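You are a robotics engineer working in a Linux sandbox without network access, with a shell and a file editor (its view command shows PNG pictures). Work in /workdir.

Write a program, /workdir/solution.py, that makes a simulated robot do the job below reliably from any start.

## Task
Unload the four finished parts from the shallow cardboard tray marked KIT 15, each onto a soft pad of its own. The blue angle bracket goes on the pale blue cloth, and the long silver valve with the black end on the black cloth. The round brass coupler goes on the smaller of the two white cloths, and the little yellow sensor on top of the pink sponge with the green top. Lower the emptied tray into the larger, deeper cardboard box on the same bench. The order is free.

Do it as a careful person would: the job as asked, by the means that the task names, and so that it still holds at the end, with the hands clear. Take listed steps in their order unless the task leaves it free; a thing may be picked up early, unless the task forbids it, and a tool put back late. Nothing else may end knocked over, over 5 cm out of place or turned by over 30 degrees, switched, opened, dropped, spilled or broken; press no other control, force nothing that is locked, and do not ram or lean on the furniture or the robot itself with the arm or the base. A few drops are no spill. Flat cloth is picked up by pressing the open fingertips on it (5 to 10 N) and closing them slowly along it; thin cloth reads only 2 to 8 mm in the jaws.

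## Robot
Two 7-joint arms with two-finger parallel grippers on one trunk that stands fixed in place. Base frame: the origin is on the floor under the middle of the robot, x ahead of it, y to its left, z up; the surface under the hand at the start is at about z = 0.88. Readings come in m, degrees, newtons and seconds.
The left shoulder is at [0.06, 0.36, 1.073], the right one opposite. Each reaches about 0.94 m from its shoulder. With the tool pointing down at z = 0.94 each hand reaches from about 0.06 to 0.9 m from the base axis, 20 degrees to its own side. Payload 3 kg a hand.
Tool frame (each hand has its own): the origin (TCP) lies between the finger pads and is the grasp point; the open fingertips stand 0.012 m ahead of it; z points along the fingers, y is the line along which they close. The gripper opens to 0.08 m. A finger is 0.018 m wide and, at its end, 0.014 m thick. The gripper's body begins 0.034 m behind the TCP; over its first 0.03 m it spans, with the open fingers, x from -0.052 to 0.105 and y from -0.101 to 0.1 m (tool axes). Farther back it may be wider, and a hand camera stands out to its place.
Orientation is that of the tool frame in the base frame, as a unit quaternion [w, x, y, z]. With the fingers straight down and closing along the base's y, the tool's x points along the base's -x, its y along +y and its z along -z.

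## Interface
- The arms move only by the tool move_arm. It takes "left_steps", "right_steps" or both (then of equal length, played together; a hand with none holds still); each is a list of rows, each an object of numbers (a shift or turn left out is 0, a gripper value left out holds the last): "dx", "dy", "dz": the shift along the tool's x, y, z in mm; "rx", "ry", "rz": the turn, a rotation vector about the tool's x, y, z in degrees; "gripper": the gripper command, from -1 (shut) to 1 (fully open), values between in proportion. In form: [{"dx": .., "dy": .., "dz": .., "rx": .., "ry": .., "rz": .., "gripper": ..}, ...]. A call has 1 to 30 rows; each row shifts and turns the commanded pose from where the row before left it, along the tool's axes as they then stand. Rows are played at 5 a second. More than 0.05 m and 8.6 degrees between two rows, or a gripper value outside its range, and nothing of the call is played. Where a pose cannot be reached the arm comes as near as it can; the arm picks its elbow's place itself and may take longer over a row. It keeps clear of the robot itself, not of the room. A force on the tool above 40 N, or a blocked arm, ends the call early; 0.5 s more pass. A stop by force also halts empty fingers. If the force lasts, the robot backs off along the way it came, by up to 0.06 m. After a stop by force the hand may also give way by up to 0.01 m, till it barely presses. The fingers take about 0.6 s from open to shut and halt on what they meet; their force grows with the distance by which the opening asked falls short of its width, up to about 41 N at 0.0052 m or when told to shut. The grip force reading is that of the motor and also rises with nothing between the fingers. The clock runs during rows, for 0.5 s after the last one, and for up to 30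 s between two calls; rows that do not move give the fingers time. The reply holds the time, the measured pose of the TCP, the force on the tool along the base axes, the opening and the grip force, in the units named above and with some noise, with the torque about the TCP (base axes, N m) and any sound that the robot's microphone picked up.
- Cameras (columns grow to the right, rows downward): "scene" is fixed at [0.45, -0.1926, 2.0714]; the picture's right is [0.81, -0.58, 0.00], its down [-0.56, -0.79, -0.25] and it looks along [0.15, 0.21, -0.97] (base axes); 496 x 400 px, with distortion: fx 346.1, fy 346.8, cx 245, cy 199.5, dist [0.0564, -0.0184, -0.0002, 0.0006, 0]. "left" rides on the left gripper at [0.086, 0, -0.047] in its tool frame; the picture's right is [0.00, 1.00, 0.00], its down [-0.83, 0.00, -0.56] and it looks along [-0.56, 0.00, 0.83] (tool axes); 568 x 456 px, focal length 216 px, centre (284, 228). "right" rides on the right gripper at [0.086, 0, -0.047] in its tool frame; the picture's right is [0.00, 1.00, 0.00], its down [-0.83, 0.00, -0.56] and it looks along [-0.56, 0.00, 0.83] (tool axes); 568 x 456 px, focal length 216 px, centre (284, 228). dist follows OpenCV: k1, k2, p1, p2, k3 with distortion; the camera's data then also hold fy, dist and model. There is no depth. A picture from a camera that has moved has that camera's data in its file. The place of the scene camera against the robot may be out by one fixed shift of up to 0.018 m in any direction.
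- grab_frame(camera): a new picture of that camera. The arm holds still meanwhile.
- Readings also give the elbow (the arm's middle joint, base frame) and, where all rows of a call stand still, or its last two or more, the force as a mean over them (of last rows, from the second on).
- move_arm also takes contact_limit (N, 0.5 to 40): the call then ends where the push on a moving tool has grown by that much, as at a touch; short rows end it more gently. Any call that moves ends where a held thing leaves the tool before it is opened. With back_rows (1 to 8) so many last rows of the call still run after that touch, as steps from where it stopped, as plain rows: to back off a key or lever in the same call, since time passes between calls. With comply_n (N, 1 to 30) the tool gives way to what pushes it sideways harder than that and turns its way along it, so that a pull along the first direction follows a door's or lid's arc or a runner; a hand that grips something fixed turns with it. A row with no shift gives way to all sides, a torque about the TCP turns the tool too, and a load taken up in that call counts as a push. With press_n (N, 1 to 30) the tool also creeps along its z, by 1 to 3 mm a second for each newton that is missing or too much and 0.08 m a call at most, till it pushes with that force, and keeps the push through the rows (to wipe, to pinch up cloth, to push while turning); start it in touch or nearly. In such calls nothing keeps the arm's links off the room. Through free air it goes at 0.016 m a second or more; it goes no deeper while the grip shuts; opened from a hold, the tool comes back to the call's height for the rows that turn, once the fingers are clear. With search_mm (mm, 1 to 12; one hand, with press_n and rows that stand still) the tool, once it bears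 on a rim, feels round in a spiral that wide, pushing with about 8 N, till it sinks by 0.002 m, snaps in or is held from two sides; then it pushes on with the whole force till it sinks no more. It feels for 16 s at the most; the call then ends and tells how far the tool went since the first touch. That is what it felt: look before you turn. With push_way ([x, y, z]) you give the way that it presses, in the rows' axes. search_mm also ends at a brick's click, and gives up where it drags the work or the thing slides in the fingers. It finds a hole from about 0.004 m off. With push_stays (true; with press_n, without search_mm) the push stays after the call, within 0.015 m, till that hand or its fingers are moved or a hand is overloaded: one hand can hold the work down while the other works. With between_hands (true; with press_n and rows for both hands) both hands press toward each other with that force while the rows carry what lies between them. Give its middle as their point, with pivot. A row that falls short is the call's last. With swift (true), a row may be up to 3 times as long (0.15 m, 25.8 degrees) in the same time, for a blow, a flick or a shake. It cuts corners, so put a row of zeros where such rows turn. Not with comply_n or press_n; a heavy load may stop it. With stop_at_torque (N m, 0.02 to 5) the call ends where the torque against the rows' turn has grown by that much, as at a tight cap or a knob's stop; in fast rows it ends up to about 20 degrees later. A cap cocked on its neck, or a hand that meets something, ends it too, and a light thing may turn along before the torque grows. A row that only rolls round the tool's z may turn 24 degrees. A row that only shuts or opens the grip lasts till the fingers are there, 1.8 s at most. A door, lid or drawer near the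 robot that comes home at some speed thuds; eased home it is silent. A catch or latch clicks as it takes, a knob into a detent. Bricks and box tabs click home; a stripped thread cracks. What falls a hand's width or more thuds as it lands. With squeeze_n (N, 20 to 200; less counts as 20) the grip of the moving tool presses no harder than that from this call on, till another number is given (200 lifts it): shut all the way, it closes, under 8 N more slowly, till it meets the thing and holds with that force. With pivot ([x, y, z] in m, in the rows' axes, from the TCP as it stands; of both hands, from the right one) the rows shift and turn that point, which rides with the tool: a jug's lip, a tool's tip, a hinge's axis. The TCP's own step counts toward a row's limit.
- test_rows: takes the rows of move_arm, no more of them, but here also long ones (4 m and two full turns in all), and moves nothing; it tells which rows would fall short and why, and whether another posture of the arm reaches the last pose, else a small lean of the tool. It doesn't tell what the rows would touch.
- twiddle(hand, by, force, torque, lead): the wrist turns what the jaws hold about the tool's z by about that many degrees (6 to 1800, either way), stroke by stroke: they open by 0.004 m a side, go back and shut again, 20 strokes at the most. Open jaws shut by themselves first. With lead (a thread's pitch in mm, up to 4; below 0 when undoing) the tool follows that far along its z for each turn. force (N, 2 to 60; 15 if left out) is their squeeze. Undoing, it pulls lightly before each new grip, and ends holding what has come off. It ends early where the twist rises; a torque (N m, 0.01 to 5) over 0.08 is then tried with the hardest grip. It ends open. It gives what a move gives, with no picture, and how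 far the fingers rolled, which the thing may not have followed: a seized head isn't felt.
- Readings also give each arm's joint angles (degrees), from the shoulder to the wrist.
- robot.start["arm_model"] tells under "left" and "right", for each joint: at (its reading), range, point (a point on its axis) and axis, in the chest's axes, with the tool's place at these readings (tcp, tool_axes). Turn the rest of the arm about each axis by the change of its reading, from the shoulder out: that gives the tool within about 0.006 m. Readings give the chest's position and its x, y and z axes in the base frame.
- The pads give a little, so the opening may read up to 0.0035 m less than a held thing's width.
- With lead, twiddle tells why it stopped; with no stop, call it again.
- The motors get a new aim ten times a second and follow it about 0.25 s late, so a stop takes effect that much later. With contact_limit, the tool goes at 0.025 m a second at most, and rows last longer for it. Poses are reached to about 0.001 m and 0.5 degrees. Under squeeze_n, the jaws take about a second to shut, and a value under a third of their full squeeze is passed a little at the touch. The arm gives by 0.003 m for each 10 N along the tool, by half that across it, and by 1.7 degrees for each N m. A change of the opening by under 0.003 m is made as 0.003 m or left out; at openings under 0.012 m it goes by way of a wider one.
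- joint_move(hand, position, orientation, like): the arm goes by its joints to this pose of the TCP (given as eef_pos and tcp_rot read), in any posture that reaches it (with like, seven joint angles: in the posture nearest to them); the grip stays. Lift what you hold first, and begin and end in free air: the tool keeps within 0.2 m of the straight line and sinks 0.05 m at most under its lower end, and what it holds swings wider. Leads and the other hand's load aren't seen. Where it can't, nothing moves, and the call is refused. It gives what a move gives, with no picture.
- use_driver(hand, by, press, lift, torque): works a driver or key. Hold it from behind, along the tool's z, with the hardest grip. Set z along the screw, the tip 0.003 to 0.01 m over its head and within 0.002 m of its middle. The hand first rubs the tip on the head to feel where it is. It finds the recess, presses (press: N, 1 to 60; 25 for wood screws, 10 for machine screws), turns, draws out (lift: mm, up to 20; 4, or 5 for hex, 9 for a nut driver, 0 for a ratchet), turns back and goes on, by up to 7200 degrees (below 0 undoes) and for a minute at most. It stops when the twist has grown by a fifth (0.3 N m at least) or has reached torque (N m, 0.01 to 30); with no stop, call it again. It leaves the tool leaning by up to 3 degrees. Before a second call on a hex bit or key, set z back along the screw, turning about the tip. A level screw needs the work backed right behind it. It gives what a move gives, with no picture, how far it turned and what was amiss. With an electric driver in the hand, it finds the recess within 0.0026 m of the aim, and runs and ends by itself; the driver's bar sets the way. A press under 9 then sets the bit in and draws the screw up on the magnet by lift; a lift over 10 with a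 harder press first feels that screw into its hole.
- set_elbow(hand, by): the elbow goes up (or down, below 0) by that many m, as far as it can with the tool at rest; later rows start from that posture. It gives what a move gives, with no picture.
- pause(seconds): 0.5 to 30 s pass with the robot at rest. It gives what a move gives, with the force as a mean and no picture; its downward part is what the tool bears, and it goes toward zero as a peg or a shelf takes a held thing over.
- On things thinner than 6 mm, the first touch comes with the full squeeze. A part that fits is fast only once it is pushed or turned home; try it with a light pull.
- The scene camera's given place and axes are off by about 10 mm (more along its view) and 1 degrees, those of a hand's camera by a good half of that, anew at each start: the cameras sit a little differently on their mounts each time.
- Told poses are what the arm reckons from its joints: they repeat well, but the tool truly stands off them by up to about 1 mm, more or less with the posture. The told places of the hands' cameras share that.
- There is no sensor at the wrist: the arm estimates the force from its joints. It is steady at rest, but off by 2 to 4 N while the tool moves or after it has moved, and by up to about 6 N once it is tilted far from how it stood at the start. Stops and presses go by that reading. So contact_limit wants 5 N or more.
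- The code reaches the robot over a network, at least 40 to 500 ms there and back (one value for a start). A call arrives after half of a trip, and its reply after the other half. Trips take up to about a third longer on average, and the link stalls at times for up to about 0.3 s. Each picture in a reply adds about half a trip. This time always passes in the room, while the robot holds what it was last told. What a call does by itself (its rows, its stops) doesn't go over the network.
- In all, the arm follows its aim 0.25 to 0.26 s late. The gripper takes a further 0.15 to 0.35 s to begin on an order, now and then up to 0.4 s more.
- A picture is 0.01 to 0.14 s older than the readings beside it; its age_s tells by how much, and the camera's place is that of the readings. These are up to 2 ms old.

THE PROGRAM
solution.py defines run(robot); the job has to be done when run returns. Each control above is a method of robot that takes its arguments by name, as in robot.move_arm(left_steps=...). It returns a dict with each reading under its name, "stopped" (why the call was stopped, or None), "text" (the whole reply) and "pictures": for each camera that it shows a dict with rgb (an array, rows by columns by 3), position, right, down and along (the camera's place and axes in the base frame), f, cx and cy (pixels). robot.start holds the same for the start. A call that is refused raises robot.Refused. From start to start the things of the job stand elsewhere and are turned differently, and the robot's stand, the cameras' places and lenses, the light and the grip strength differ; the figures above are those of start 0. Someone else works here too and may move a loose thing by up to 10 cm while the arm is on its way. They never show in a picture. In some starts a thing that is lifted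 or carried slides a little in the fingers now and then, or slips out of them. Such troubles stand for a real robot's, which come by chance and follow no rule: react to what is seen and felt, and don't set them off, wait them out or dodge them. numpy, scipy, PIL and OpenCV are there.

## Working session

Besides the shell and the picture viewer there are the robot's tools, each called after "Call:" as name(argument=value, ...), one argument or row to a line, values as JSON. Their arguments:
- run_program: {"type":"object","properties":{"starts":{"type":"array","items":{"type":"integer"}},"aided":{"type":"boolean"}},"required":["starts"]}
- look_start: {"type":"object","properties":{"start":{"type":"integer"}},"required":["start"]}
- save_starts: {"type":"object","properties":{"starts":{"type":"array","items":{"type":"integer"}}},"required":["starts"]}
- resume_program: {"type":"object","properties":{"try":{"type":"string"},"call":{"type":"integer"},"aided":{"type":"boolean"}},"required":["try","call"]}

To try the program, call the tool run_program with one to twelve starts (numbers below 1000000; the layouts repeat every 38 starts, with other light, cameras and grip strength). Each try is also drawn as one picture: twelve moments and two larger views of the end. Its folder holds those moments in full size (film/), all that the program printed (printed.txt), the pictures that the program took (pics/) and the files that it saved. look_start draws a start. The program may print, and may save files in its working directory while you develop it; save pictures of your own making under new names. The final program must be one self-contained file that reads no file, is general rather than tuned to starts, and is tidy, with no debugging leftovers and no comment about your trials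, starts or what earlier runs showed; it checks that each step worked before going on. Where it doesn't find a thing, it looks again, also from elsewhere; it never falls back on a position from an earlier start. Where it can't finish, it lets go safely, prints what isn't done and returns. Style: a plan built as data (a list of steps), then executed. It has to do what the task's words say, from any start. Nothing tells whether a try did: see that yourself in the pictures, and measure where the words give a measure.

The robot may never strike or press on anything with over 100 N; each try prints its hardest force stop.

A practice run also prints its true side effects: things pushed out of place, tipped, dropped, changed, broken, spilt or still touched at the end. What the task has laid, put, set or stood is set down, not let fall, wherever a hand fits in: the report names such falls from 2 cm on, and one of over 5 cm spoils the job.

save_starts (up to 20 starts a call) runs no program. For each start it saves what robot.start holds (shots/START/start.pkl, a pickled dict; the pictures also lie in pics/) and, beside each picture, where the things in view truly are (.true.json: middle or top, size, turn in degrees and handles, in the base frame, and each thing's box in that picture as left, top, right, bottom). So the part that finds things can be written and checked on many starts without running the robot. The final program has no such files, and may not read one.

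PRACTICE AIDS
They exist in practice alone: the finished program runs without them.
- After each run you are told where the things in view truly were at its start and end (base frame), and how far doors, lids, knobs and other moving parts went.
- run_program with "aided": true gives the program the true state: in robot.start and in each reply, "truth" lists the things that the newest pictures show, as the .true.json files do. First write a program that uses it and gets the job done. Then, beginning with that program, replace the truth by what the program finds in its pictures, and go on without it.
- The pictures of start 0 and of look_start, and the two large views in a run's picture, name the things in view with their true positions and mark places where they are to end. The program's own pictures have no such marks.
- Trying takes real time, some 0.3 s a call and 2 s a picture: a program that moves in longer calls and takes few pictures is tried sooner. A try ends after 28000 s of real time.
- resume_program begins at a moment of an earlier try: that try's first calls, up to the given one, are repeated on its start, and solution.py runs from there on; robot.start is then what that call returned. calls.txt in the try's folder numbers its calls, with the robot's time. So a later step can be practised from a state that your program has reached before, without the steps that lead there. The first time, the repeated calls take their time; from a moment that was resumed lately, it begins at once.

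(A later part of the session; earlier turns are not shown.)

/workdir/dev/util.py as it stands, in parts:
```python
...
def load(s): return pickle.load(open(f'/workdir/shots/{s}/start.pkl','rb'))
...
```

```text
truly, at the start (base frame, m): angle bracket middle [0.713, -0.138, 0.906], turned 90.0 degrees; test square middle [0.45, -0.21, 0.88], its own corners [[0.343, -0.097, 0.88], [0.337, -0.317, 0.88], [0.557, -0.323, 0.88], [0.563, -0.103, 0.88]], 100% lying open; solenoid valve middle [0.791, -0.023, 0.904], turned 90.0 degrees; test square middle [0.45, 0.06, 0.88], its own corners [[0.35, 0.18, 0.88], [0.33, -0.04, 0.88], [0.55, -0.06, 0.88], [0.57, 0.16, 0.88]], 100% lying open; air coupler middle [0.716, -0.028, 0.903], turned 90.0 degrees; shop rag middle [0.407, -0.468, 0.881], its own corners [[0.492, -0.544, 0.881], [0.483, -0.387, 0.881], [0.326, -0.393, 0.881], [0.335, -0.551, 0.881]], 100% lying open; proximity sensor middle [0.788, -0.133, 0.895], turned 90.0 degrees; scouring sponge middle [0.873, -0.429, 0.896]; kit box middle [0.75, -0.079, 0.902], turned 90.0 degrees; shipping box middle [0.808, 0.399, 0.925], turned -180.0 degrees; ink mixer speed dial middle [0.546, -0.565, 0.936], turned to -0.0 degrees (shut 0.0, open 60.0); mixer hood middle [0.66, -0.65, 1.083], turned to -0.0 degrees (shut 0.0, open 80.0); test square middle [0.45, 0.33, 0.88], its own corners [[0.335, 0.435, 0.88], [0.345, 0.215, 0.88], [0.565, 0.225, 0.88], [0.555, 0.445, 0.88]], 100% lying open; mixer turntable middle [0.69, -0.65, 0.992], turned to 0.0 degrees (shut 0.0, open 360.0)
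truly, at the end (base frame, m): angle bracket middle [0.713, -0.138, 0.906], turned 90.0 degrees; test square middle [0.45, -0.21, 0.88], its own corners [[0.343, -0.097, 0.88], [0.337, -0.317, 0.88], [0.557, -0.323, 0.88], [0.563, -0.103, 0.88]], 100% lying open; solenoid valve middle [0.791, -0.023, 0.904], turned 90.0 degrees; test square middle [0.45, 0.06, 0.88], its own corners [[0.35, 0.18, 0.88], [0.33, -0.04, 0.88], [0.55, -0.06, 0.88], [0.57, 0.16, 0.88]], 100% lying open; air coupler middle [0.716, -0.028, 0.903], turned 90.0 degrees; shop rag middle [0.407, -0.468, 0.881], its own corners [[0.492, -0.544, 0.881], [0.483, -0.387, 0.881], [0.326, -0.393, 0.881], [0.335, -0.551, 0.881]], 100% lying open; proximity sensor middle [0.788, -0.133, 0.895], turned 90.0 degrees; scouring sponge middle [0.873, -0.429, 0.896]; kit box middle [0.75, -0.079, 0.902], turned 90.0 degrees; shipping box middle [0.808, 0.399, 0.925], turned -180.0 degrees; test square middle [0.45, 0.33, 0.88], its own corners [[0.335, 0.435, 0.88], [0.345, 0.215, 0.88], [0.565, 0.225, 0.88], [0.555, 0.445, 0.88]], 100% lying open; ink mixer speed dial middle [0.546, -0.565, 0.936], turned to -0.0 degrees (shut 0.0, open 60.0); mixer hood middle [0.66, -0.65, 1.083], turned to -0.0 degrees (shut 0.0, open 80.0)
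truly, parts that move: ink mixer speed dial turns from 0 (shut) to 60 (open) degrees: -0 at the start, -0 to -0 on the way, -0 at the end; mixer hood turns from 0 (shut) to 80 (open) degrees: -0 at the start, -0 to -0 on the way, -0 at the end; mixer turntable turns from 0 (shut) to 360 (open) degrees: 0 at the start, 0 to 0 on the way, 0 at the end
  #1 move_arm left t=1.0 [0.5489, 0.19, 1.1794] open 0.08 F [-1.2, 1.9, -0.7]  
  #2 move_arm left t=2.4 [0.5201, 0.1602, 1.1799] open 0.08 F [-0.8, 1.4, -0.1]  
  #3 pic left
  #4 pic right
  #5 move_arm left t=5.4 [0.7205, 0.3202, 1.1798] open 0.08 F [0.0, 1.8, -0.7]  
  #6 pic left
  #7 pic right
  #8 move_arm left t=9.2 [0.3214, 0.4203, 1.1815] open 0.08 F [-2.1, 1.1, 0.7]  
  #9 pic left
  #10 pic right
cpu 0.1

start 7: the program ran to its end; ended at 10 s after 10 calls; force stops 0; side effects: none; picture: runs/005_start7/film.png
truly, at the start (base frame, m): angle bracket middle [0.587, 0.172, 0.906], turned -90.0 degrees; test square middle [0.85, 0.16, 0.88], its own corners [[0.957, 0.046, 0.88], [0.963, 0.266, 0.88], [0.743, 0.273, 0.88], [0.737, 0.053, 0.88]], 100% lying open; solenoid valve middle [0.509, 0.057, 0.904], turned -90.0 degrees; test square middle [0.85, -0.11, 0.88], its own corners [[0.949, -0.23, 0.88], [0.97, -0.011, 0.88], [0.75, 0.009, 0.88], [0.73, -0.21, 0.88]], 100% lying open; air coupler middle [0.584, 0.062, 0.903], turned -90.0 degrees; shop rag middle [0.893, 0.418, 0.881], its own corners [[0.808, 0.494, 0.881], [0.817, 0.337, 0.881], [0.974, 0.343, 0.881], [0.965, 0.5, 0.881]], 100% lying open; proximity sensor middle [0.512, 0.167, 0.895], turned -90.0 degrees; kit box middle [0.55, 0.113, 0.902], turned -90.0 degrees; shipping box middle [0.529, -0.174, 0.925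], turned 6.0 degrees; mixer hood middle [0.64, 0.6, 1.083], turned to -0.0 degrees (shut 0.0, open 80.0); mixer turntable middle [0.61, 0.6, 0.992], turned to 0.0 degrees (shut 0.0, open 360.0); ink mixer speed dial middle [0.754, 0.515, 0.936], turned to -0.0 degrees (shut 0.0, open 60.0)
truly, at the end (base frame, m): angle bracket middle [0.587, 0.172, 0.906], turned -90.0 degrees; test square middle [0.85, 0.16, 0.88], its own corners [[0.957, 0.046, 0.88], [0.963, 0.266, 0.88], [0.743, 0.273, 0.88], [0.737, 0.053, 0.88]], 100% lying open; solenoid valve middle [0.509, 0.057, 0.904], turned -90.0 degrees; test square middle [0.85, -0.11, 0.88], its own corners [[0.949, -0.23, 0.88], [0.97, -0.011, 0.88], [0.75, 0.009, 0.88], [0.73, -0.21, 0.88]], 100% lying open; air coupler middle [0.584, 0.062, 0.903], turned -90.0 degrees; shop rag middle [0.893, 0.418, 0.881], its own corners [[0.808, 0.494, 0.881], [0.817, 0.337, 0.881], [0.974, 0.343, 0.881], [0.965, 0.5, 0.881]], 100% lying open; proximity sensor middle [0.512, 0.167, 0.895], turned -90.0 degrees; scouring sponge middle [0.339, 0.242, 0.896]; kit box middle [0.55, 0.113, 0.902], turned -90.0 degrees; shipping box middle [0.529, -0.174, 0.925], turned 6.0 degrees; mixer hood middle [0.64, 0.6, 1.083], turned to -0.0 degrees (shut 0.0, open 80.0); mixer turntable middle [0.61, 0.6, 0.992], turned to 0.0 degrees (shut 0.0, open 360.0)
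truly, parts that move: mixer hood turns from 0 (shut) to 80 (open) degrees: -0 at the start, -0 to -0 on the way, -0 at the end; mixer turntable turns from 0 (shut) to 360 (open) degrees: 0 at the start, 0 to 0 on the way, 0 at the end; ink mixer speed dial turns from 0 (shut) to 60 (open) degrees: -0 at the start, -0 to -0 on the way, -0 at the end
  #1 move_arm left t=1.0 [0.5843, 0.2844, 1.1799] open 0.0799 F [-1.1, -1.5, -1.3]  
  #2 move_arm left t=2.4 [0.5201, 0.1594, 1.1799] open 0.0799 F [-2.2, -1.4, -1.6]  
  #3 pic left
  #4 pic right
  #5 move_arm left t=5.7 [0.7194, 0.3197, 1.1803] open 0.0799 F [-1.6, 0.3, -1.7]  
  #6 pic left
  #7 pic right
  #8 move_arm left t=9.7 [0.3217, 0.4202, 1.1808] open 0.0799 F [-0.2, -0.8, 0.4]  
  #9 pic left
  #10 pic right
cpu 0.1

start 8: the program ran to its end; ended at 8 s after 10 calls; force stops 0; side effects: none; picture: runs/005_start8/film.png
truly, at the start (base frame, m): angle bracket middle [0.587, 0.153, 0.906], turned -90.0 degrees; test square middle [0.85, 0.21, 0.88], its own corners [[0.957, 0.096, 0.88], [0.963, 0.316, 0.88], [0.743, 0.323, 0.88], [0.737, 0.103, 0.88]], 100% lying open; solenoid valve middle [0.509, 0.038, 0.904], turned -90.0 degrees; test square middle [0.85, -0.06, 0.88], its own corners [[0.949, -0.18, 0.88], [0.97, 0.039, 0.88], [0.75, 0.059, 0.88], [0.73, -0.16, 0.88]], 100% lying open; air coupler middle [0.584, 0.043, 0.903], turned -90.0 degrees; shop rag middle [0.893, 0.468, 0.881], its own corners [[0.808, 0.544, 0.881], [0.817, 0.387, 0.881], [0.974, 0.393, 0.881], [0.965, 0.55, 0.881]], 100% lying open; proximity sensor middle [0.512, 0.148, 0.895], turned -90.0 degrees; scouring sponge middle [0.402, 0.491, 0.896]; kit box middle [0.55, 0.094, 0.902], turned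 -90.0 degrees; shipping box middle [0.518, -0.215, 0.925], turned -13.0 degrees; mixer hood middle [0.64, 0.65, 1.083], turned to -0.0 degrees (shut 0.0, open 80.0); mixer turntable middle [0.61, 0.65, 0.992], turned to 0.0 degrees (shut 0.0, open 360.0); ink mixer speed dial middle [0.754, 0.565, 0.936], turned to -0.0 degrees (shut 0.0, open 60.0); ink tub middle [0.405, -0.21, 1.636], turned 107.0 degrees; ink tub middle [0.405, -0.082, 1.636], turned 115.0 degrees
truly, at the end (base frame, m): angle bracket middle [0.587, 0.153, 0.906], turned -90.0 degrees; test square middle [0.85, 0.21, 0.88], its own corners [[0.957, 0.096, 0.88], [0.963, 0.316, 0.88], [0.743, 0.323, 0.88], [0.737, 0.103, 0.88]], 100% lying open; solenoid valve middle [0.509, 0.038, 0.904], turned -90.0 degrees; test square middle [0.85, -0.06, 0.88], its own corners [[0.949, -0.18, 0.88], [0.97, 0.039, 0.88], [0.75, 0.059, 0.88], [0.73, -0.16, 0.88]], 100% lying open; air coupler middle [0.584, 0.043, 0.903], turned -90.0 degrees; shop rag middle [0.893, 0.468, 0.881], its own corners [[0.808, 0.544, 0.881], [0.817, 0.387, 0.881], [0.974, 0.393, 0.881], [0.965, 0.55, 0.881]], 100% lying open; proximity sensor middle [0.512, 0.148, 0.895], turned -90.0 degrees; kit box middle [0.55, 0.094, 0.902], turned -90.0 degrees; shipping box middle [0.518, -0.215, 0.925], turned -13.0 degrees; test square middle [0.85, -0.33, 0.88], its own corners [[0.965, -0.435, 0.88], [0.955, -0.215, 0.88], [0.735, -0.225, 0.88], [0.745, -0.445, 0.88]], 100% lying open; ink mixer speed dial middle [0.754, 0.565, 0.936], turned to -0.0 degrees (shut 0.0, open 60.0); mixer hood middle [0.64, 0.65, 1.083], turned to -0.0 degrees (shut 0.0, open 80.0); mixer turntable middle [0.61, 0.65, 0.992], turned to 0.0 degrees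 (shut 0.0, open 360.0)
truly, parts that move: mixer hood turns from 0 (shut) to 80 (open) degrees: -0 at the start, -0 to -0 on the way, -0 at the end; mixer turntable turns from 0 (shut) to 360 (open) degrees: 0 at the start, 0 to 0 on the way, 0 at the end; ink mixer speed dial turns from 0 (shut) to 60 (open) degrees: -0 at the start, -0 to -0 on the way, -0 at the end
  #1 move_arm left t=1.2 [0.5582, 0.3946, 1.1797] open 0.0801 F [-0.8, 1.1, -0.8]  
  #2 move_arm left t=3.7 [0.521, 0.1609, 1.1806] open 0.0801 F [-1.2, 0.9, 0.3]  
  #3 pic left
  #4 pic right
  #5 move_arm left t=6.2 [0.7023, 0.3066, 1.1777] open 0.0801 F [-0.1, 0.8, -0.4]  stopped in row 7 (right hand): the arm was blocked; the commanded pose is now the measured
  #6 pic left
  #7 pic right
  #8 move_arm left t=7.3 [0.6991, 0.3068, 1.1797] open 0.0801 F [-0.2, 0.7, 0.6]  stopped in row 2 (right hand): the arm was blocked (forearm on something outside); the com
  #9 pic left
  #10 pic right
cpu 0.1

start 9: the program ran to its end; ended at 10 s after 10 calls; force stops 0; side effects: none; picture: runs/005_start9/film.png
truly, at the start (base frame, m): angle bracket middle [0.663, -0.003, 0.906], turned 90.0 degrees; test square middle [0.4, -0.06, 0.88], its own corners [[0.293, 0.053, 0.88], [0.287, -0.166, 0.88], [0.507, -0.173, 0.88], [0.513, 0.047, 0.88]], 100% lying open; solenoid valve middle [0.741, 0.112, 0.904], turned 90.0 degrees; test square middle [0.4, 0.21, 0.88], its own corners [[0.3, 0.33, 0.88], [0.28, 0.111, 0.88], [0.499, 0.091, 0.88], [0.519, 0.31, 0.88]], 100% lying open; air coupler middle [0.666, 0.107, 0.903], turned 90.0 degrees; shop rag middle [0.357, -0.318, 0.881], its own corners [[0.442, -0.394, 0.881], [0.433, -0.237, 0.881], [0.276, -0.243, 0.881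], [0.285, -0.4, 0.881]], 100% lying open; proximity sensor middle [0.738, 0.002, 0.895], turned 90.0 degrees; scouring sponge middle [0.7, -0.31, 0.896]; kit box middle [0.7, 0.056, 0.902], turned 90.0 degrees; shipping box middle [0.797, 0.38, 0.925], turned -81.0 degrees; mixer hood middle [0.61, -0.5, 1.083], turned to -0.0 degrees (shut 0.0, open 80.0); ink mixer speed dial middle [0.496, -0.415, 0.936], turned to -0.0 degrees (shut 0.0, open 60.0); test square middle [0.4, 0.48, 0.88], its own corners [[0.285, 0.585, 0.88], [0.295, 0.365, 0.88], [0.515, 0.375, 0.88], [0.505, 0.595, 0.88]], 100% lying open; mixer turntable middle [0.64, -0.5, 0.992], turned to 0.0 degrees (shut 0.0, open 360.0)
truly, at the end (base frame, m): angle bracket middle [0.663, -0.003, 0.906], turned 90.0 degrees; test square middle [0.4, -0.06, 0.88], its own corners [[0.293, 0.053, 0.88], [0.287, -0.166, 0.88], [0.507, -0.173, 0.88], [0.513, 0.047, 0.88]], 100% lying open; solenoid valve middle [0.741, 0.112, 0.904], turned 90.0 degrees; test square middle [0.4, 0.21, 0.88], its own corners [[0.3, 0.33, 0.88], [0.28, 0.111, 0.88], [0.499, 0.091, 0.88], [0.519, 0.31, 0.88]], 100% lying open; air coupler middle [0.666, 0.107, 0.903], turned 90.0 degrees; shop rag middle [0.357, -0.318, 0.881], its own corners [[0.442, -0.394, 0.881], [0.433, -0.237, 0.881], [0.276, -0.243, 0.881], [0.285, -0.4, 0.881]], 100% lying open; proximity sensor middle [0.738, 0.002, 0.895], turned 90.0 degrees; scouring sponge middle [0.7, -0.31, 0.896]; kit box middle [0.7, 0.056, 0.902], turned 90.0 degrees; shipping box middle [0.797, 0.38, 0.925], turned -81.0 degrees; ink mixer speed dial middle [0.496, -0.415, 0.936], turned to -0.0 degrees (shut 0.0, open 60.0); test square middle [0.4, 0.48, 0.88], its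 own corners [[0.285, 0.585, 0.88], [0.295, 0.365, 0.88], [0.515, 0.375, 0.88], [0.505, 0.595, 0.88]], 100% lying open; mixer hood middle [0.61, -0.5, 1.083], turned to -0.0 degrees (shut 0.0, open 80.0); ink mixer mix button middle [0.502, -0.585, 0.944], slid to -0.0 (shut 0.0, open 0.004); mixer turntable middle [0.64, -0.5, 0.992], turned to 0.0 degrees (shut 0.0, open 360.0); ink batch tub middle [0.402, -0.751, 0.936], turned -95.0 degrees
truly, parts that move: mixer hood turns from 0 (shut) to 80 (open) degrees: -0 at the start, -0 to -0 on the way, -0 at the end; ink mixer speed dial turns from 0 (shut) to 60 (open) degrees: -0 at the start, -0 to -0 on the way, -0 at the end; mixer turntable turns from 0 (shut) to 360 (open) degrees: 0 at the start, 0 to 0 on the way, 0 at the end; ink mixer mix button slides from 0 (shut) to 4 (open) mm: -0 at the start, -0 to -0 on the way, -0 at the end
  #1 move_arm left t=1.0 [0.5019, 0.231, 1.18] open 0.08 F [-1.5, -1.1, 0.9]  
  #2 move_arm left t=2.7 [0.5206, 0.1621, 1.1797] open 0.08 F [-1.0, -1.0, 0.6]  
  #3 pic left
  #4 pic right
  #5 move_arm left t=5.7 [0.7191, 0.3178, 1.1811] open 0.08 F [0.2, -1.7, -0.6]  
  #6 pic left
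  #7 pic right
  #8 move_arm left t=9.4 [0.3215, 0.4213, 1.1789] open 0.08 F [-0.2, -1.0, 0.7]  
  #9 pic left
  #10 pic right
cpu 0.1

start 10: the program ran to its end; ended at 12 s after 10 calls; force stops 0; side effects: none; picture: runs/005_start10/film.png
truly, at the start (base frame, m): angle bracket middle [0.734, -0.109, 0.906], turned 90.0 degrees; test square middle [0.4, -0.06, 0.88], its own corners [[0.293, 0.053, 0.88], [0.287, -0.167, 0.88], [0.507, -0.173, 0.88], [0.513, 0.047, 0.88]], 100% lying open; solenoid valve middle [0.812, 0.006, 0.904], turned 90.0 degrees; test square middle [0.4, 0.21, 0.88], its own corners [[0.3, 0.33, 0.88], [0.28, 0.11, 0.88], [0.5, 0.09, 0.88], [0.52, 0.31, 0.88]], 100% lying open; air coupler middle [0.737, 0.001, 0.903], turned 90.0 degrees; shop rag middle [0.357, -0.318, 0.881], its own corners [[0.442, -0.394, 0.881], [0.433, -0.237, 0.881], [0.276, -0.243, 0.881], [0.285, -0.401, 0.881]], 100% lying open; proximity sensor middle [0.809, -0.104, 0.895], turned 90.0 degrees; scouring sponge middle [0.899, -0.26, 0.896]; kit box middle [0.771, -0.05, 0.902], turned 90.0 degrees; shipping box middle [0.704, 0.415, 0.925], turned 109.0 degrees; mixer hood middle [0.61, -0.5, 1.083], turned to -0.0 degrees (shut 0.0, open 80.0); mixer turntable middle [0.64, -0.5, 0.992], turned to 0.0 degrees (shut 0.0, open 360.0); ink mixer speed dial middle [0.496, -0.415, 0.936], turned to -0.0 degrees (shut 0.0, open 60.0); ink tub middle [0.845, -0.182, 1.636], turned -90.0 degrees
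truly, at the end (base frame, m): angle bracket middle [0.734, -0.109, 0.906], turned 90.0 degrees; test square middle [0.4, -0.06, 0.88], its own corners [[0.293, 0.053, 0.88], [0.287, -0.167, 0.88], [0.507, -0.173, 0.88], [0.513, 0.047, 0.88]], 100% lying open; solenoid valve middle [0.812, 0.006, 0.904], turned 90.0 degrees; test square middle [0.4, 0.21, 0.88], its own corners [[0.3, 0.33, 0.88], [0.28, 0.11, 0.88], [0.5, 0.09, 0.88], [0.52, 0.31, 0.88]], 100% lying open; air coupler middle [0.737, 0.001, 0.903], turned 90.0 degrees; shop rag middle [0.357, -0.318, 0.881], its own corners [[0.442, -0.394, 0.881], [0.433, -0.237, 0.881], [0.276, -0.243, 0.881], [0.285, -0.401, 0.881]], 100% lying open; proximity sensor middle [0.809, -0.104, 0.895], turned 90.0 degrees; scouring sponge middle [0.899, -0.26, 0.896]; kit box middle [0.771, -0.05, 0.902], turned 90.0 degrees; shipping box middle [0.704, 0.415, 0.925], turned 109.0 degrees; ink mixer speed dial middle [0.496, -0.415, 0.936], turned to -0.0 degrees (shut 0.0, open 60.0); mixer hood middle [0.61, -0.5, 1.083], turned to -0.0 degrees (shut 0.0, open 80.0); test square middle [0.4, 0.48, 0.88], its own corners [[0.285, 0.585, 0.88], [0.295, 0.365, 0.88], [0.515, 0.375, 0.88], [0.505, 0.595, 0.88]], 100% lying open; ink mixer mix button middle [0.502, -0.585, 0.944], slid to -0.0 (shut 0.0, open 0.004); mixer turntable middle [0.64, -0.5, 0.992], turned to 0.0 degrees (shut 0.0, open 360.0); ink batch tub middle [0.402, -0.751, 0.936], turned -95.0 degrees
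truly, parts that move: mixer hood turns from 0 (shut) to 80 (open) degrees: -0 at the start, -0 to -0 on the way, -0 at the end; mixer turntable turns from 0 (shut) to 360 (open) degrees: 0 at the start, 0 to 0 on the way, 0 at the end; ink mixer speed dial turns from 0 (shut) to 60 (open) degrees: -0 at the start, -0 to -0 on the way, -0 at the end; ink mixer mix button slides from 0 (shut) to 4 (open) mm: -0 at the start, -0 to -0 on the way, -0 at the end
  #1 move_arm left t=1.3 [0.6184, 0.2746, 1.1799] open 0.08 F [1.4, 1.4, 1.8]  
  #2 move_arm left t=2.9 [0.52, 0.1599, 1.1794] open 0.08 F [1.4, 1.8, 0.8]  
  #3 pic left
  #4 pic right
  #5 move_arm left t=6.8 [0.7199, 0.3197, 1.1796] open 0.08 F [-0.5, 0.7, 0.5]  
  #6 pic left
  #7 pic right
  #8 move_arm left t=11.3 [0.3193, 0.4194, 1.1807] open 0.08 F [1.7, 0.0, 0.6]  
  #9 pic left
  #10 pic right
cpu 0.1

start 11: the program ran to its end; ended at 9 s after 10 calls; force stops 0; side effects: none; picture: runs/005_start11/film.png
truly, at the start (base frame, m): angle bracket middle [0.763, -0.029, 0.906], turned 90.0 degrees; test square middle [0.5, -0.16, 0.88], its own corners [[0.393, -0.047, 0.88], [0.387, -0.266, 0.88], [0.607, -0.273, 0.88], [0.613, -0.053, 0.88]], 100% lying open; solenoid valve middle [0.841, 0.086, 0.904], turned 90.0 degrees; test square middle [0.5, 0.11, 0.88], its own corners [[0.4, 0.23, 0.88], [0.38, 0.011, 0.88], [0.6, -0.009, 0.88], [0.619, 0.21, 0.88]], 100% lying open; air coupler middle [0.766, 0.081, 0.903], turned 90.0 degrees; shop rag middle [0.457, -0.418, 0.881], its own corners [[0.542, -0.494, 0.881], [0.533, -0.337, 0.881], [0.376, -0.343, 0.881], [0.385, -0.5, 0.881]], 100% lying open; proximity sensor middle [0.838, -0.024, 0.895], turned 90.0 degrees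; scouring sponge middle [0.857, -0.187, 0.896]; kit box middle [0.8, 0.03, 0.902], turned 90.0 degrees; shipping box middle [0.795, 0.395, 0.925], turned -94.0 degrees; ink mixer speed dial middle [0.596, -0.514, 0.936], turned to -0.0 degrees (shut 0.0, open 60.0); mixer hood middle [0.71, -0.6, 1.083], turned to -0.0 degrees (shut 0.0, open 80.0)
truly, at the end (base frame, m): angle bracket middle [0.763, -0.029, 0.906], turned 90.0 degrees; test square middle [0.5, -0.16, 0.88], its own corners [[0.393, -0.047, 0.88], [0.387, -0.266, 0.88], [0.607, -0.273, 0.88], [0.613, -0.053, 0.88]], 100% lying open; solenoid valve middle [0.841, 0.086, 0.904], turned 90.0 degrees; test square middle [0.5, 0.11, 0.88], its own corners [[0.4, 0.23, 0.88], [0.38, 0.011, 0.88], [0.6, -0.009, 0.88], [0.619, 0.21, 0.88]], 100% lying open; air coupler middle [0.766, 0.081, 0.903], turned 90.0 degrees; shop rag middle [0.457, -0.418, 0.881], its own corners [[0.542, -0.494, 0.881], [0.533, -0.337, 0.881], [0.376, -0.343, 0.881], [0.385, -0.5, 0.881]], 100% lying open; proximity sensor middle [0.838, -0.024, 0.895], turned 90.0 degrees; scouring sponge middle [0.857, -0.187, 0.896]; kit box middle [0.8, 0.03, 0.902], turned 90.0 degrees; shipping box middle [0.795, 0.395, 0.925], turned -94.0 degrees; test square middle [0.5, 0.38, 0.88], its own corners [[0.385, 0.485, 0.88], [0.395, 0.265, 0.88], [0.615, 0.275, 0.88], [0.605, 0.495, 0.88]], 100% lying open; ink mixer speed dial middle [0.596, -0.514, 0.936], turned to -0.0 degrees (shut 0.0, open 60.0); mixer hood middle [0.71, -0.6, 1.083], turned to -0.0 degrees (shut 0.0, open 80.0)
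truly, parts that move: ink mixer speed dial turns from 0 (shut) to 60 (open) degrees: -0 at the start, -0 to -0 on the way, -0 at the end; mixer hood turns from 0 (shut) to 80 (open) degrees: -0 at the start, -0 to -0 on the way, -0 at the end; mixer turntable turns from 0 (shut) to 360 (open) degrees: 0 at the start, 0 to 0 on the way, 0 at the end
  #1 move_arm left t=1.2 [0.457, 0.1626, 1.1797] open 0.0801 F [0.5, 0.0, 1.0]  
  #2 move_arm left t=2.4 [0.5209, 0.1599, 1.1803] open 0.0801 F [-0.2, -1.0, 1.0]  
  #3 pic left
  #4 pic right
  #5 move_arm left t=5.1 [0.719, 0.3198, 1.1811] open 0.0801 F [0.9, 0.2, 0.5]  
  #6 pic left
  #7 pic right
  #8 move_arm left t=8.9 [0.3215, 0.4202, 1.1786] open 0.0801 F [0.1, -0.6, 0.7]  
  #9 pic left
  #10 pic right
cpu 0.1
```

```bash
cd /workdir && ls runs/005_start3 runs/005_start3/film && python -c "
import pickle
for s in (3,8):
    L=pickle.load(open(f'runs/005_start{s}/log.pkl','rb'))
    for i in (2,5,8):
        r=L[i][2]; print(s,i,r['stopped'],r['right_eef_pos'],r['right_elbow'],r['right_joint angles'],r['right_wrist_force'])
"
```

```text
runs/005_start3:
calls.txt
film
film.png
log.pkl
pics
printed.txt
solution.py

runs/005_start3/film:
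00_0s.png
01_0s.png
02_0s.png
03_7s.png
04_7s.png
05_7s.png
06_7s.png
07_7s.png
08_7s.png
09_7s.png
10_7s.png
11_7s.png
3 2 None [0.5199, -0.1599, 1.1796] [0.079, -0.351, 1.399] [22.2, -11.0, 1.1, 114.9, 0.3, 76.1, 23.3] [-2.0, 0.6, 0.7]
3 5 stopped in row 4 (right hand): the arm was blocked (forearm on something outside); the commanded pose is now the measured one [0.5742, -0.2038, 1.1816] [0.1141, -0.3449, 1.3951] [19.2, -4.7, -2.3, 107.8, -0.1, 76.8, 17.0] [-0.2, 1.7, 1.2]
3 8 stopped in row 9 (right hand): the force on the tool passed its limit at 40 N (the readings are from after the stop); the commanded pose is now the measured one [0.372, -0.3771, 1.1792] [-0.1069, -0.4071, 1.3502] [10.8, -46.3, -10.1, 142.7, -7.1, 83.1, 4.6] [-0.7, 0.3, 0.8]
8 2 None [0.5202, -0.16, 1.1799] [0.0759, -0.3439, 1.3988] [15.0, -11.0, 7.7, 114.8, 1.5, 76.2, 22.3] [-0.4, 0.5, -1.4]
8 5 stopped in row 7 (right hand): the arm was blocked; the commanded pose is now the measured one [0.6992, -0.3033, 1.1803] [0.2218, -0.3451, 1.3559] [5.8, 15.2, -0.9, 82.5, 0.3, 82.4, 4.8] [-0.5, 0.9, -1.0]
8 8 stopped in row 2 (right hand): the arm was blocked (forearm on something outside); the commanded pose is now the measured one [0.6999, -0.3038, 1.1794] [0.223, -0.345, 1.3558] [5.8, 15.4, -1.0, 82.3, 0.2, 82.5, 4.7] [1.2, 2.4, -0.9]
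```

View /workdir/runs/005_start3/film.png

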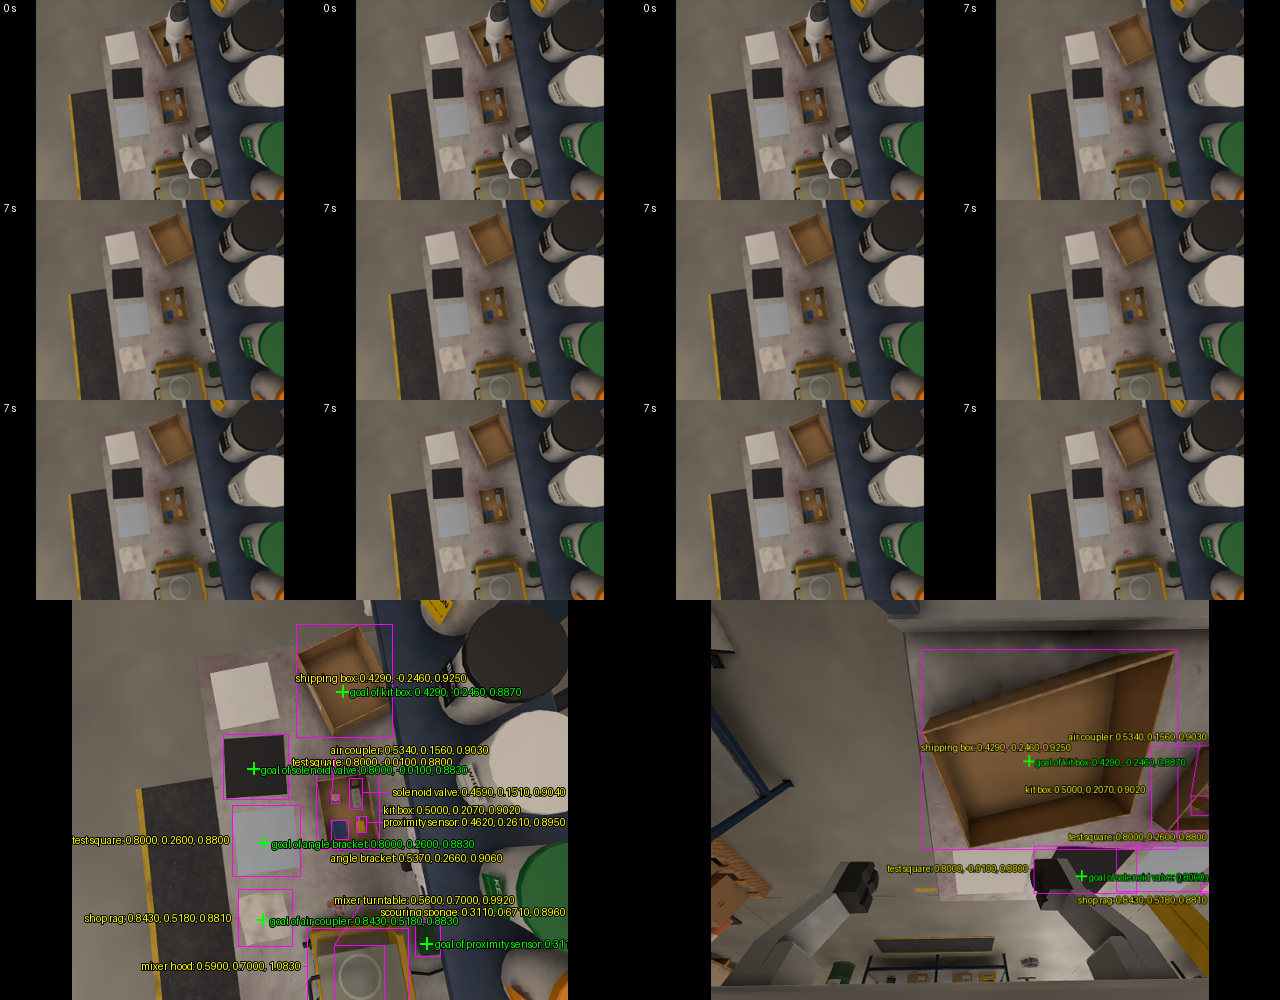

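```bash
cd /workdir && python -c "
import pickle,numpy as np,cv2
L=pickle.load(open('runs/003_start0/log.pkl','rb'))
ims=[L[16]['pictures']['right']['rgb'],L[17]['pictures']['right']['rgb']]
L=pickle.load(open('runs/005_start0/log.pkl','rb'))
ims+=[L[6][2]['pictures']['left']['rgb']]
L=pickle.load(open('runs/005_start2/log.pkl','rb'))
ims+=[L[6][2]['pictures']['left']['rgb'],L[9][2]['pictures']['left']['rgb']]
L=pickle.load(open('runs/005_start11/log.pkl','rb'))
ims+=[L[6][2]['pictures']['left']['rgb']]
for s in (1,7,3):
  L=pickle.load(open(f'runs/005_start{s}/log.pkl','rb'))
  ims+=[L[10][2]['pictures']['right']['rgb']]
ims=[np.clip(i[...,::-1]*1.4,0,255).astype(np.uint8) for i in ims]
cv2.imwrite('tmp/a.png',np.vstack([np.hstack(ims[i:i+3]) for i in range(0,9,3)]))
"
```

```text
(no output)
```

View /workdir/tmp/a.png

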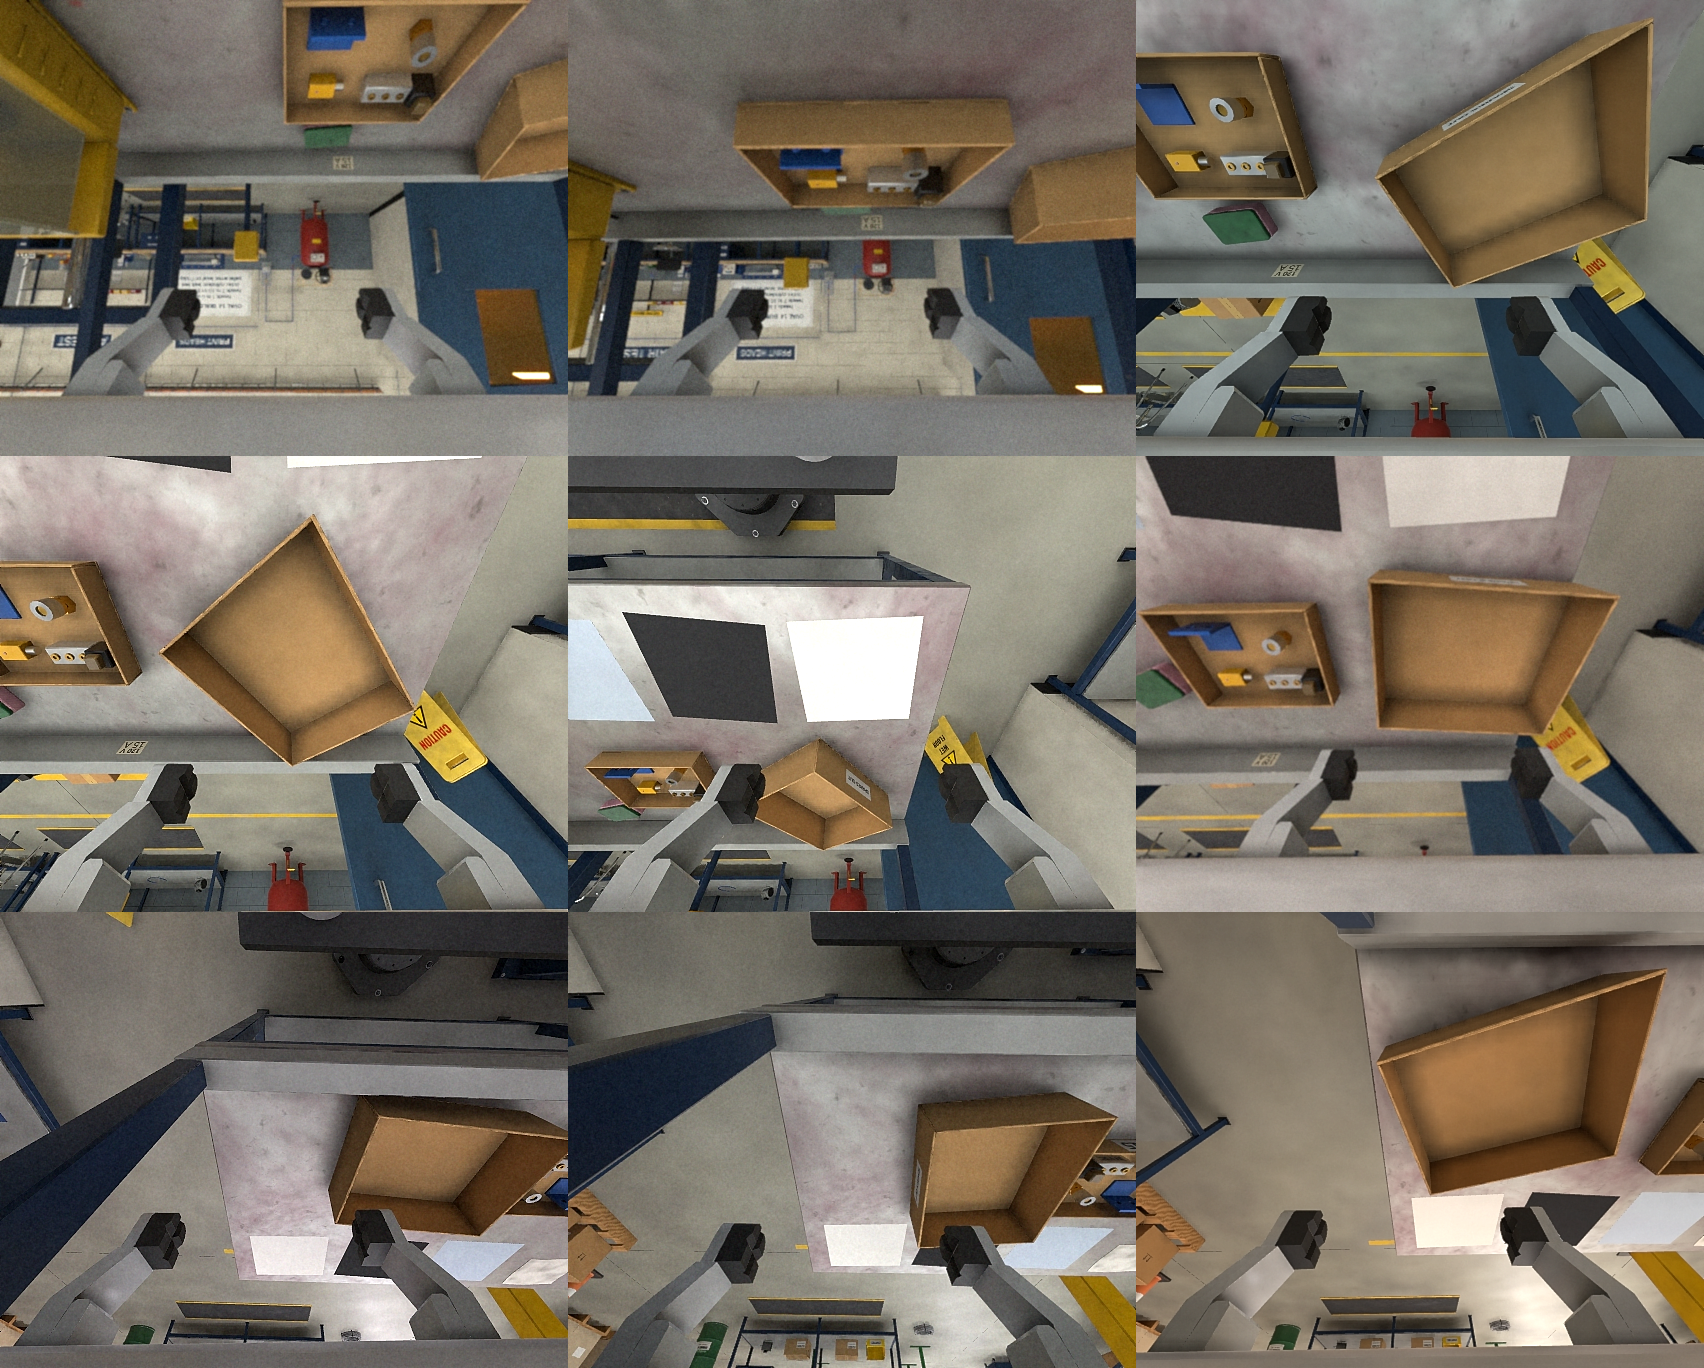

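```bash
cd /workdir && python -c "
import pickle,numpy as np,cv2
ims=[]
for s in (1,7,3):
  L=pickle.load(open(f'runs/005_start{s}/log.pkl','rb'))
  ims+=[L[9][2]['pictures']['left']['rgb']]
for s in (0,2,10):
  L=pickle.load(open(f'runs/005_start{s}/log.pkl','rb'))
  ims+=[L[7][2]['pictures']['right']['rgb']]
for s in (0,2,10):
  L=pickle.load(open(f'runs/005_start{s}/log.pkl','rb'))
  ims+=[L[10][2]['pictures']['right']['rgb']]
ims=[np.clip(i[...,::-1]*1.4,0,255).astype(np.uint8) for i in ims]
cv2.imwrite('tmp/a.png',np.vstack([np.hstack(ims[i:i+3]) for i in range(0,9,3)]))
"
```

```text
(no output)
```

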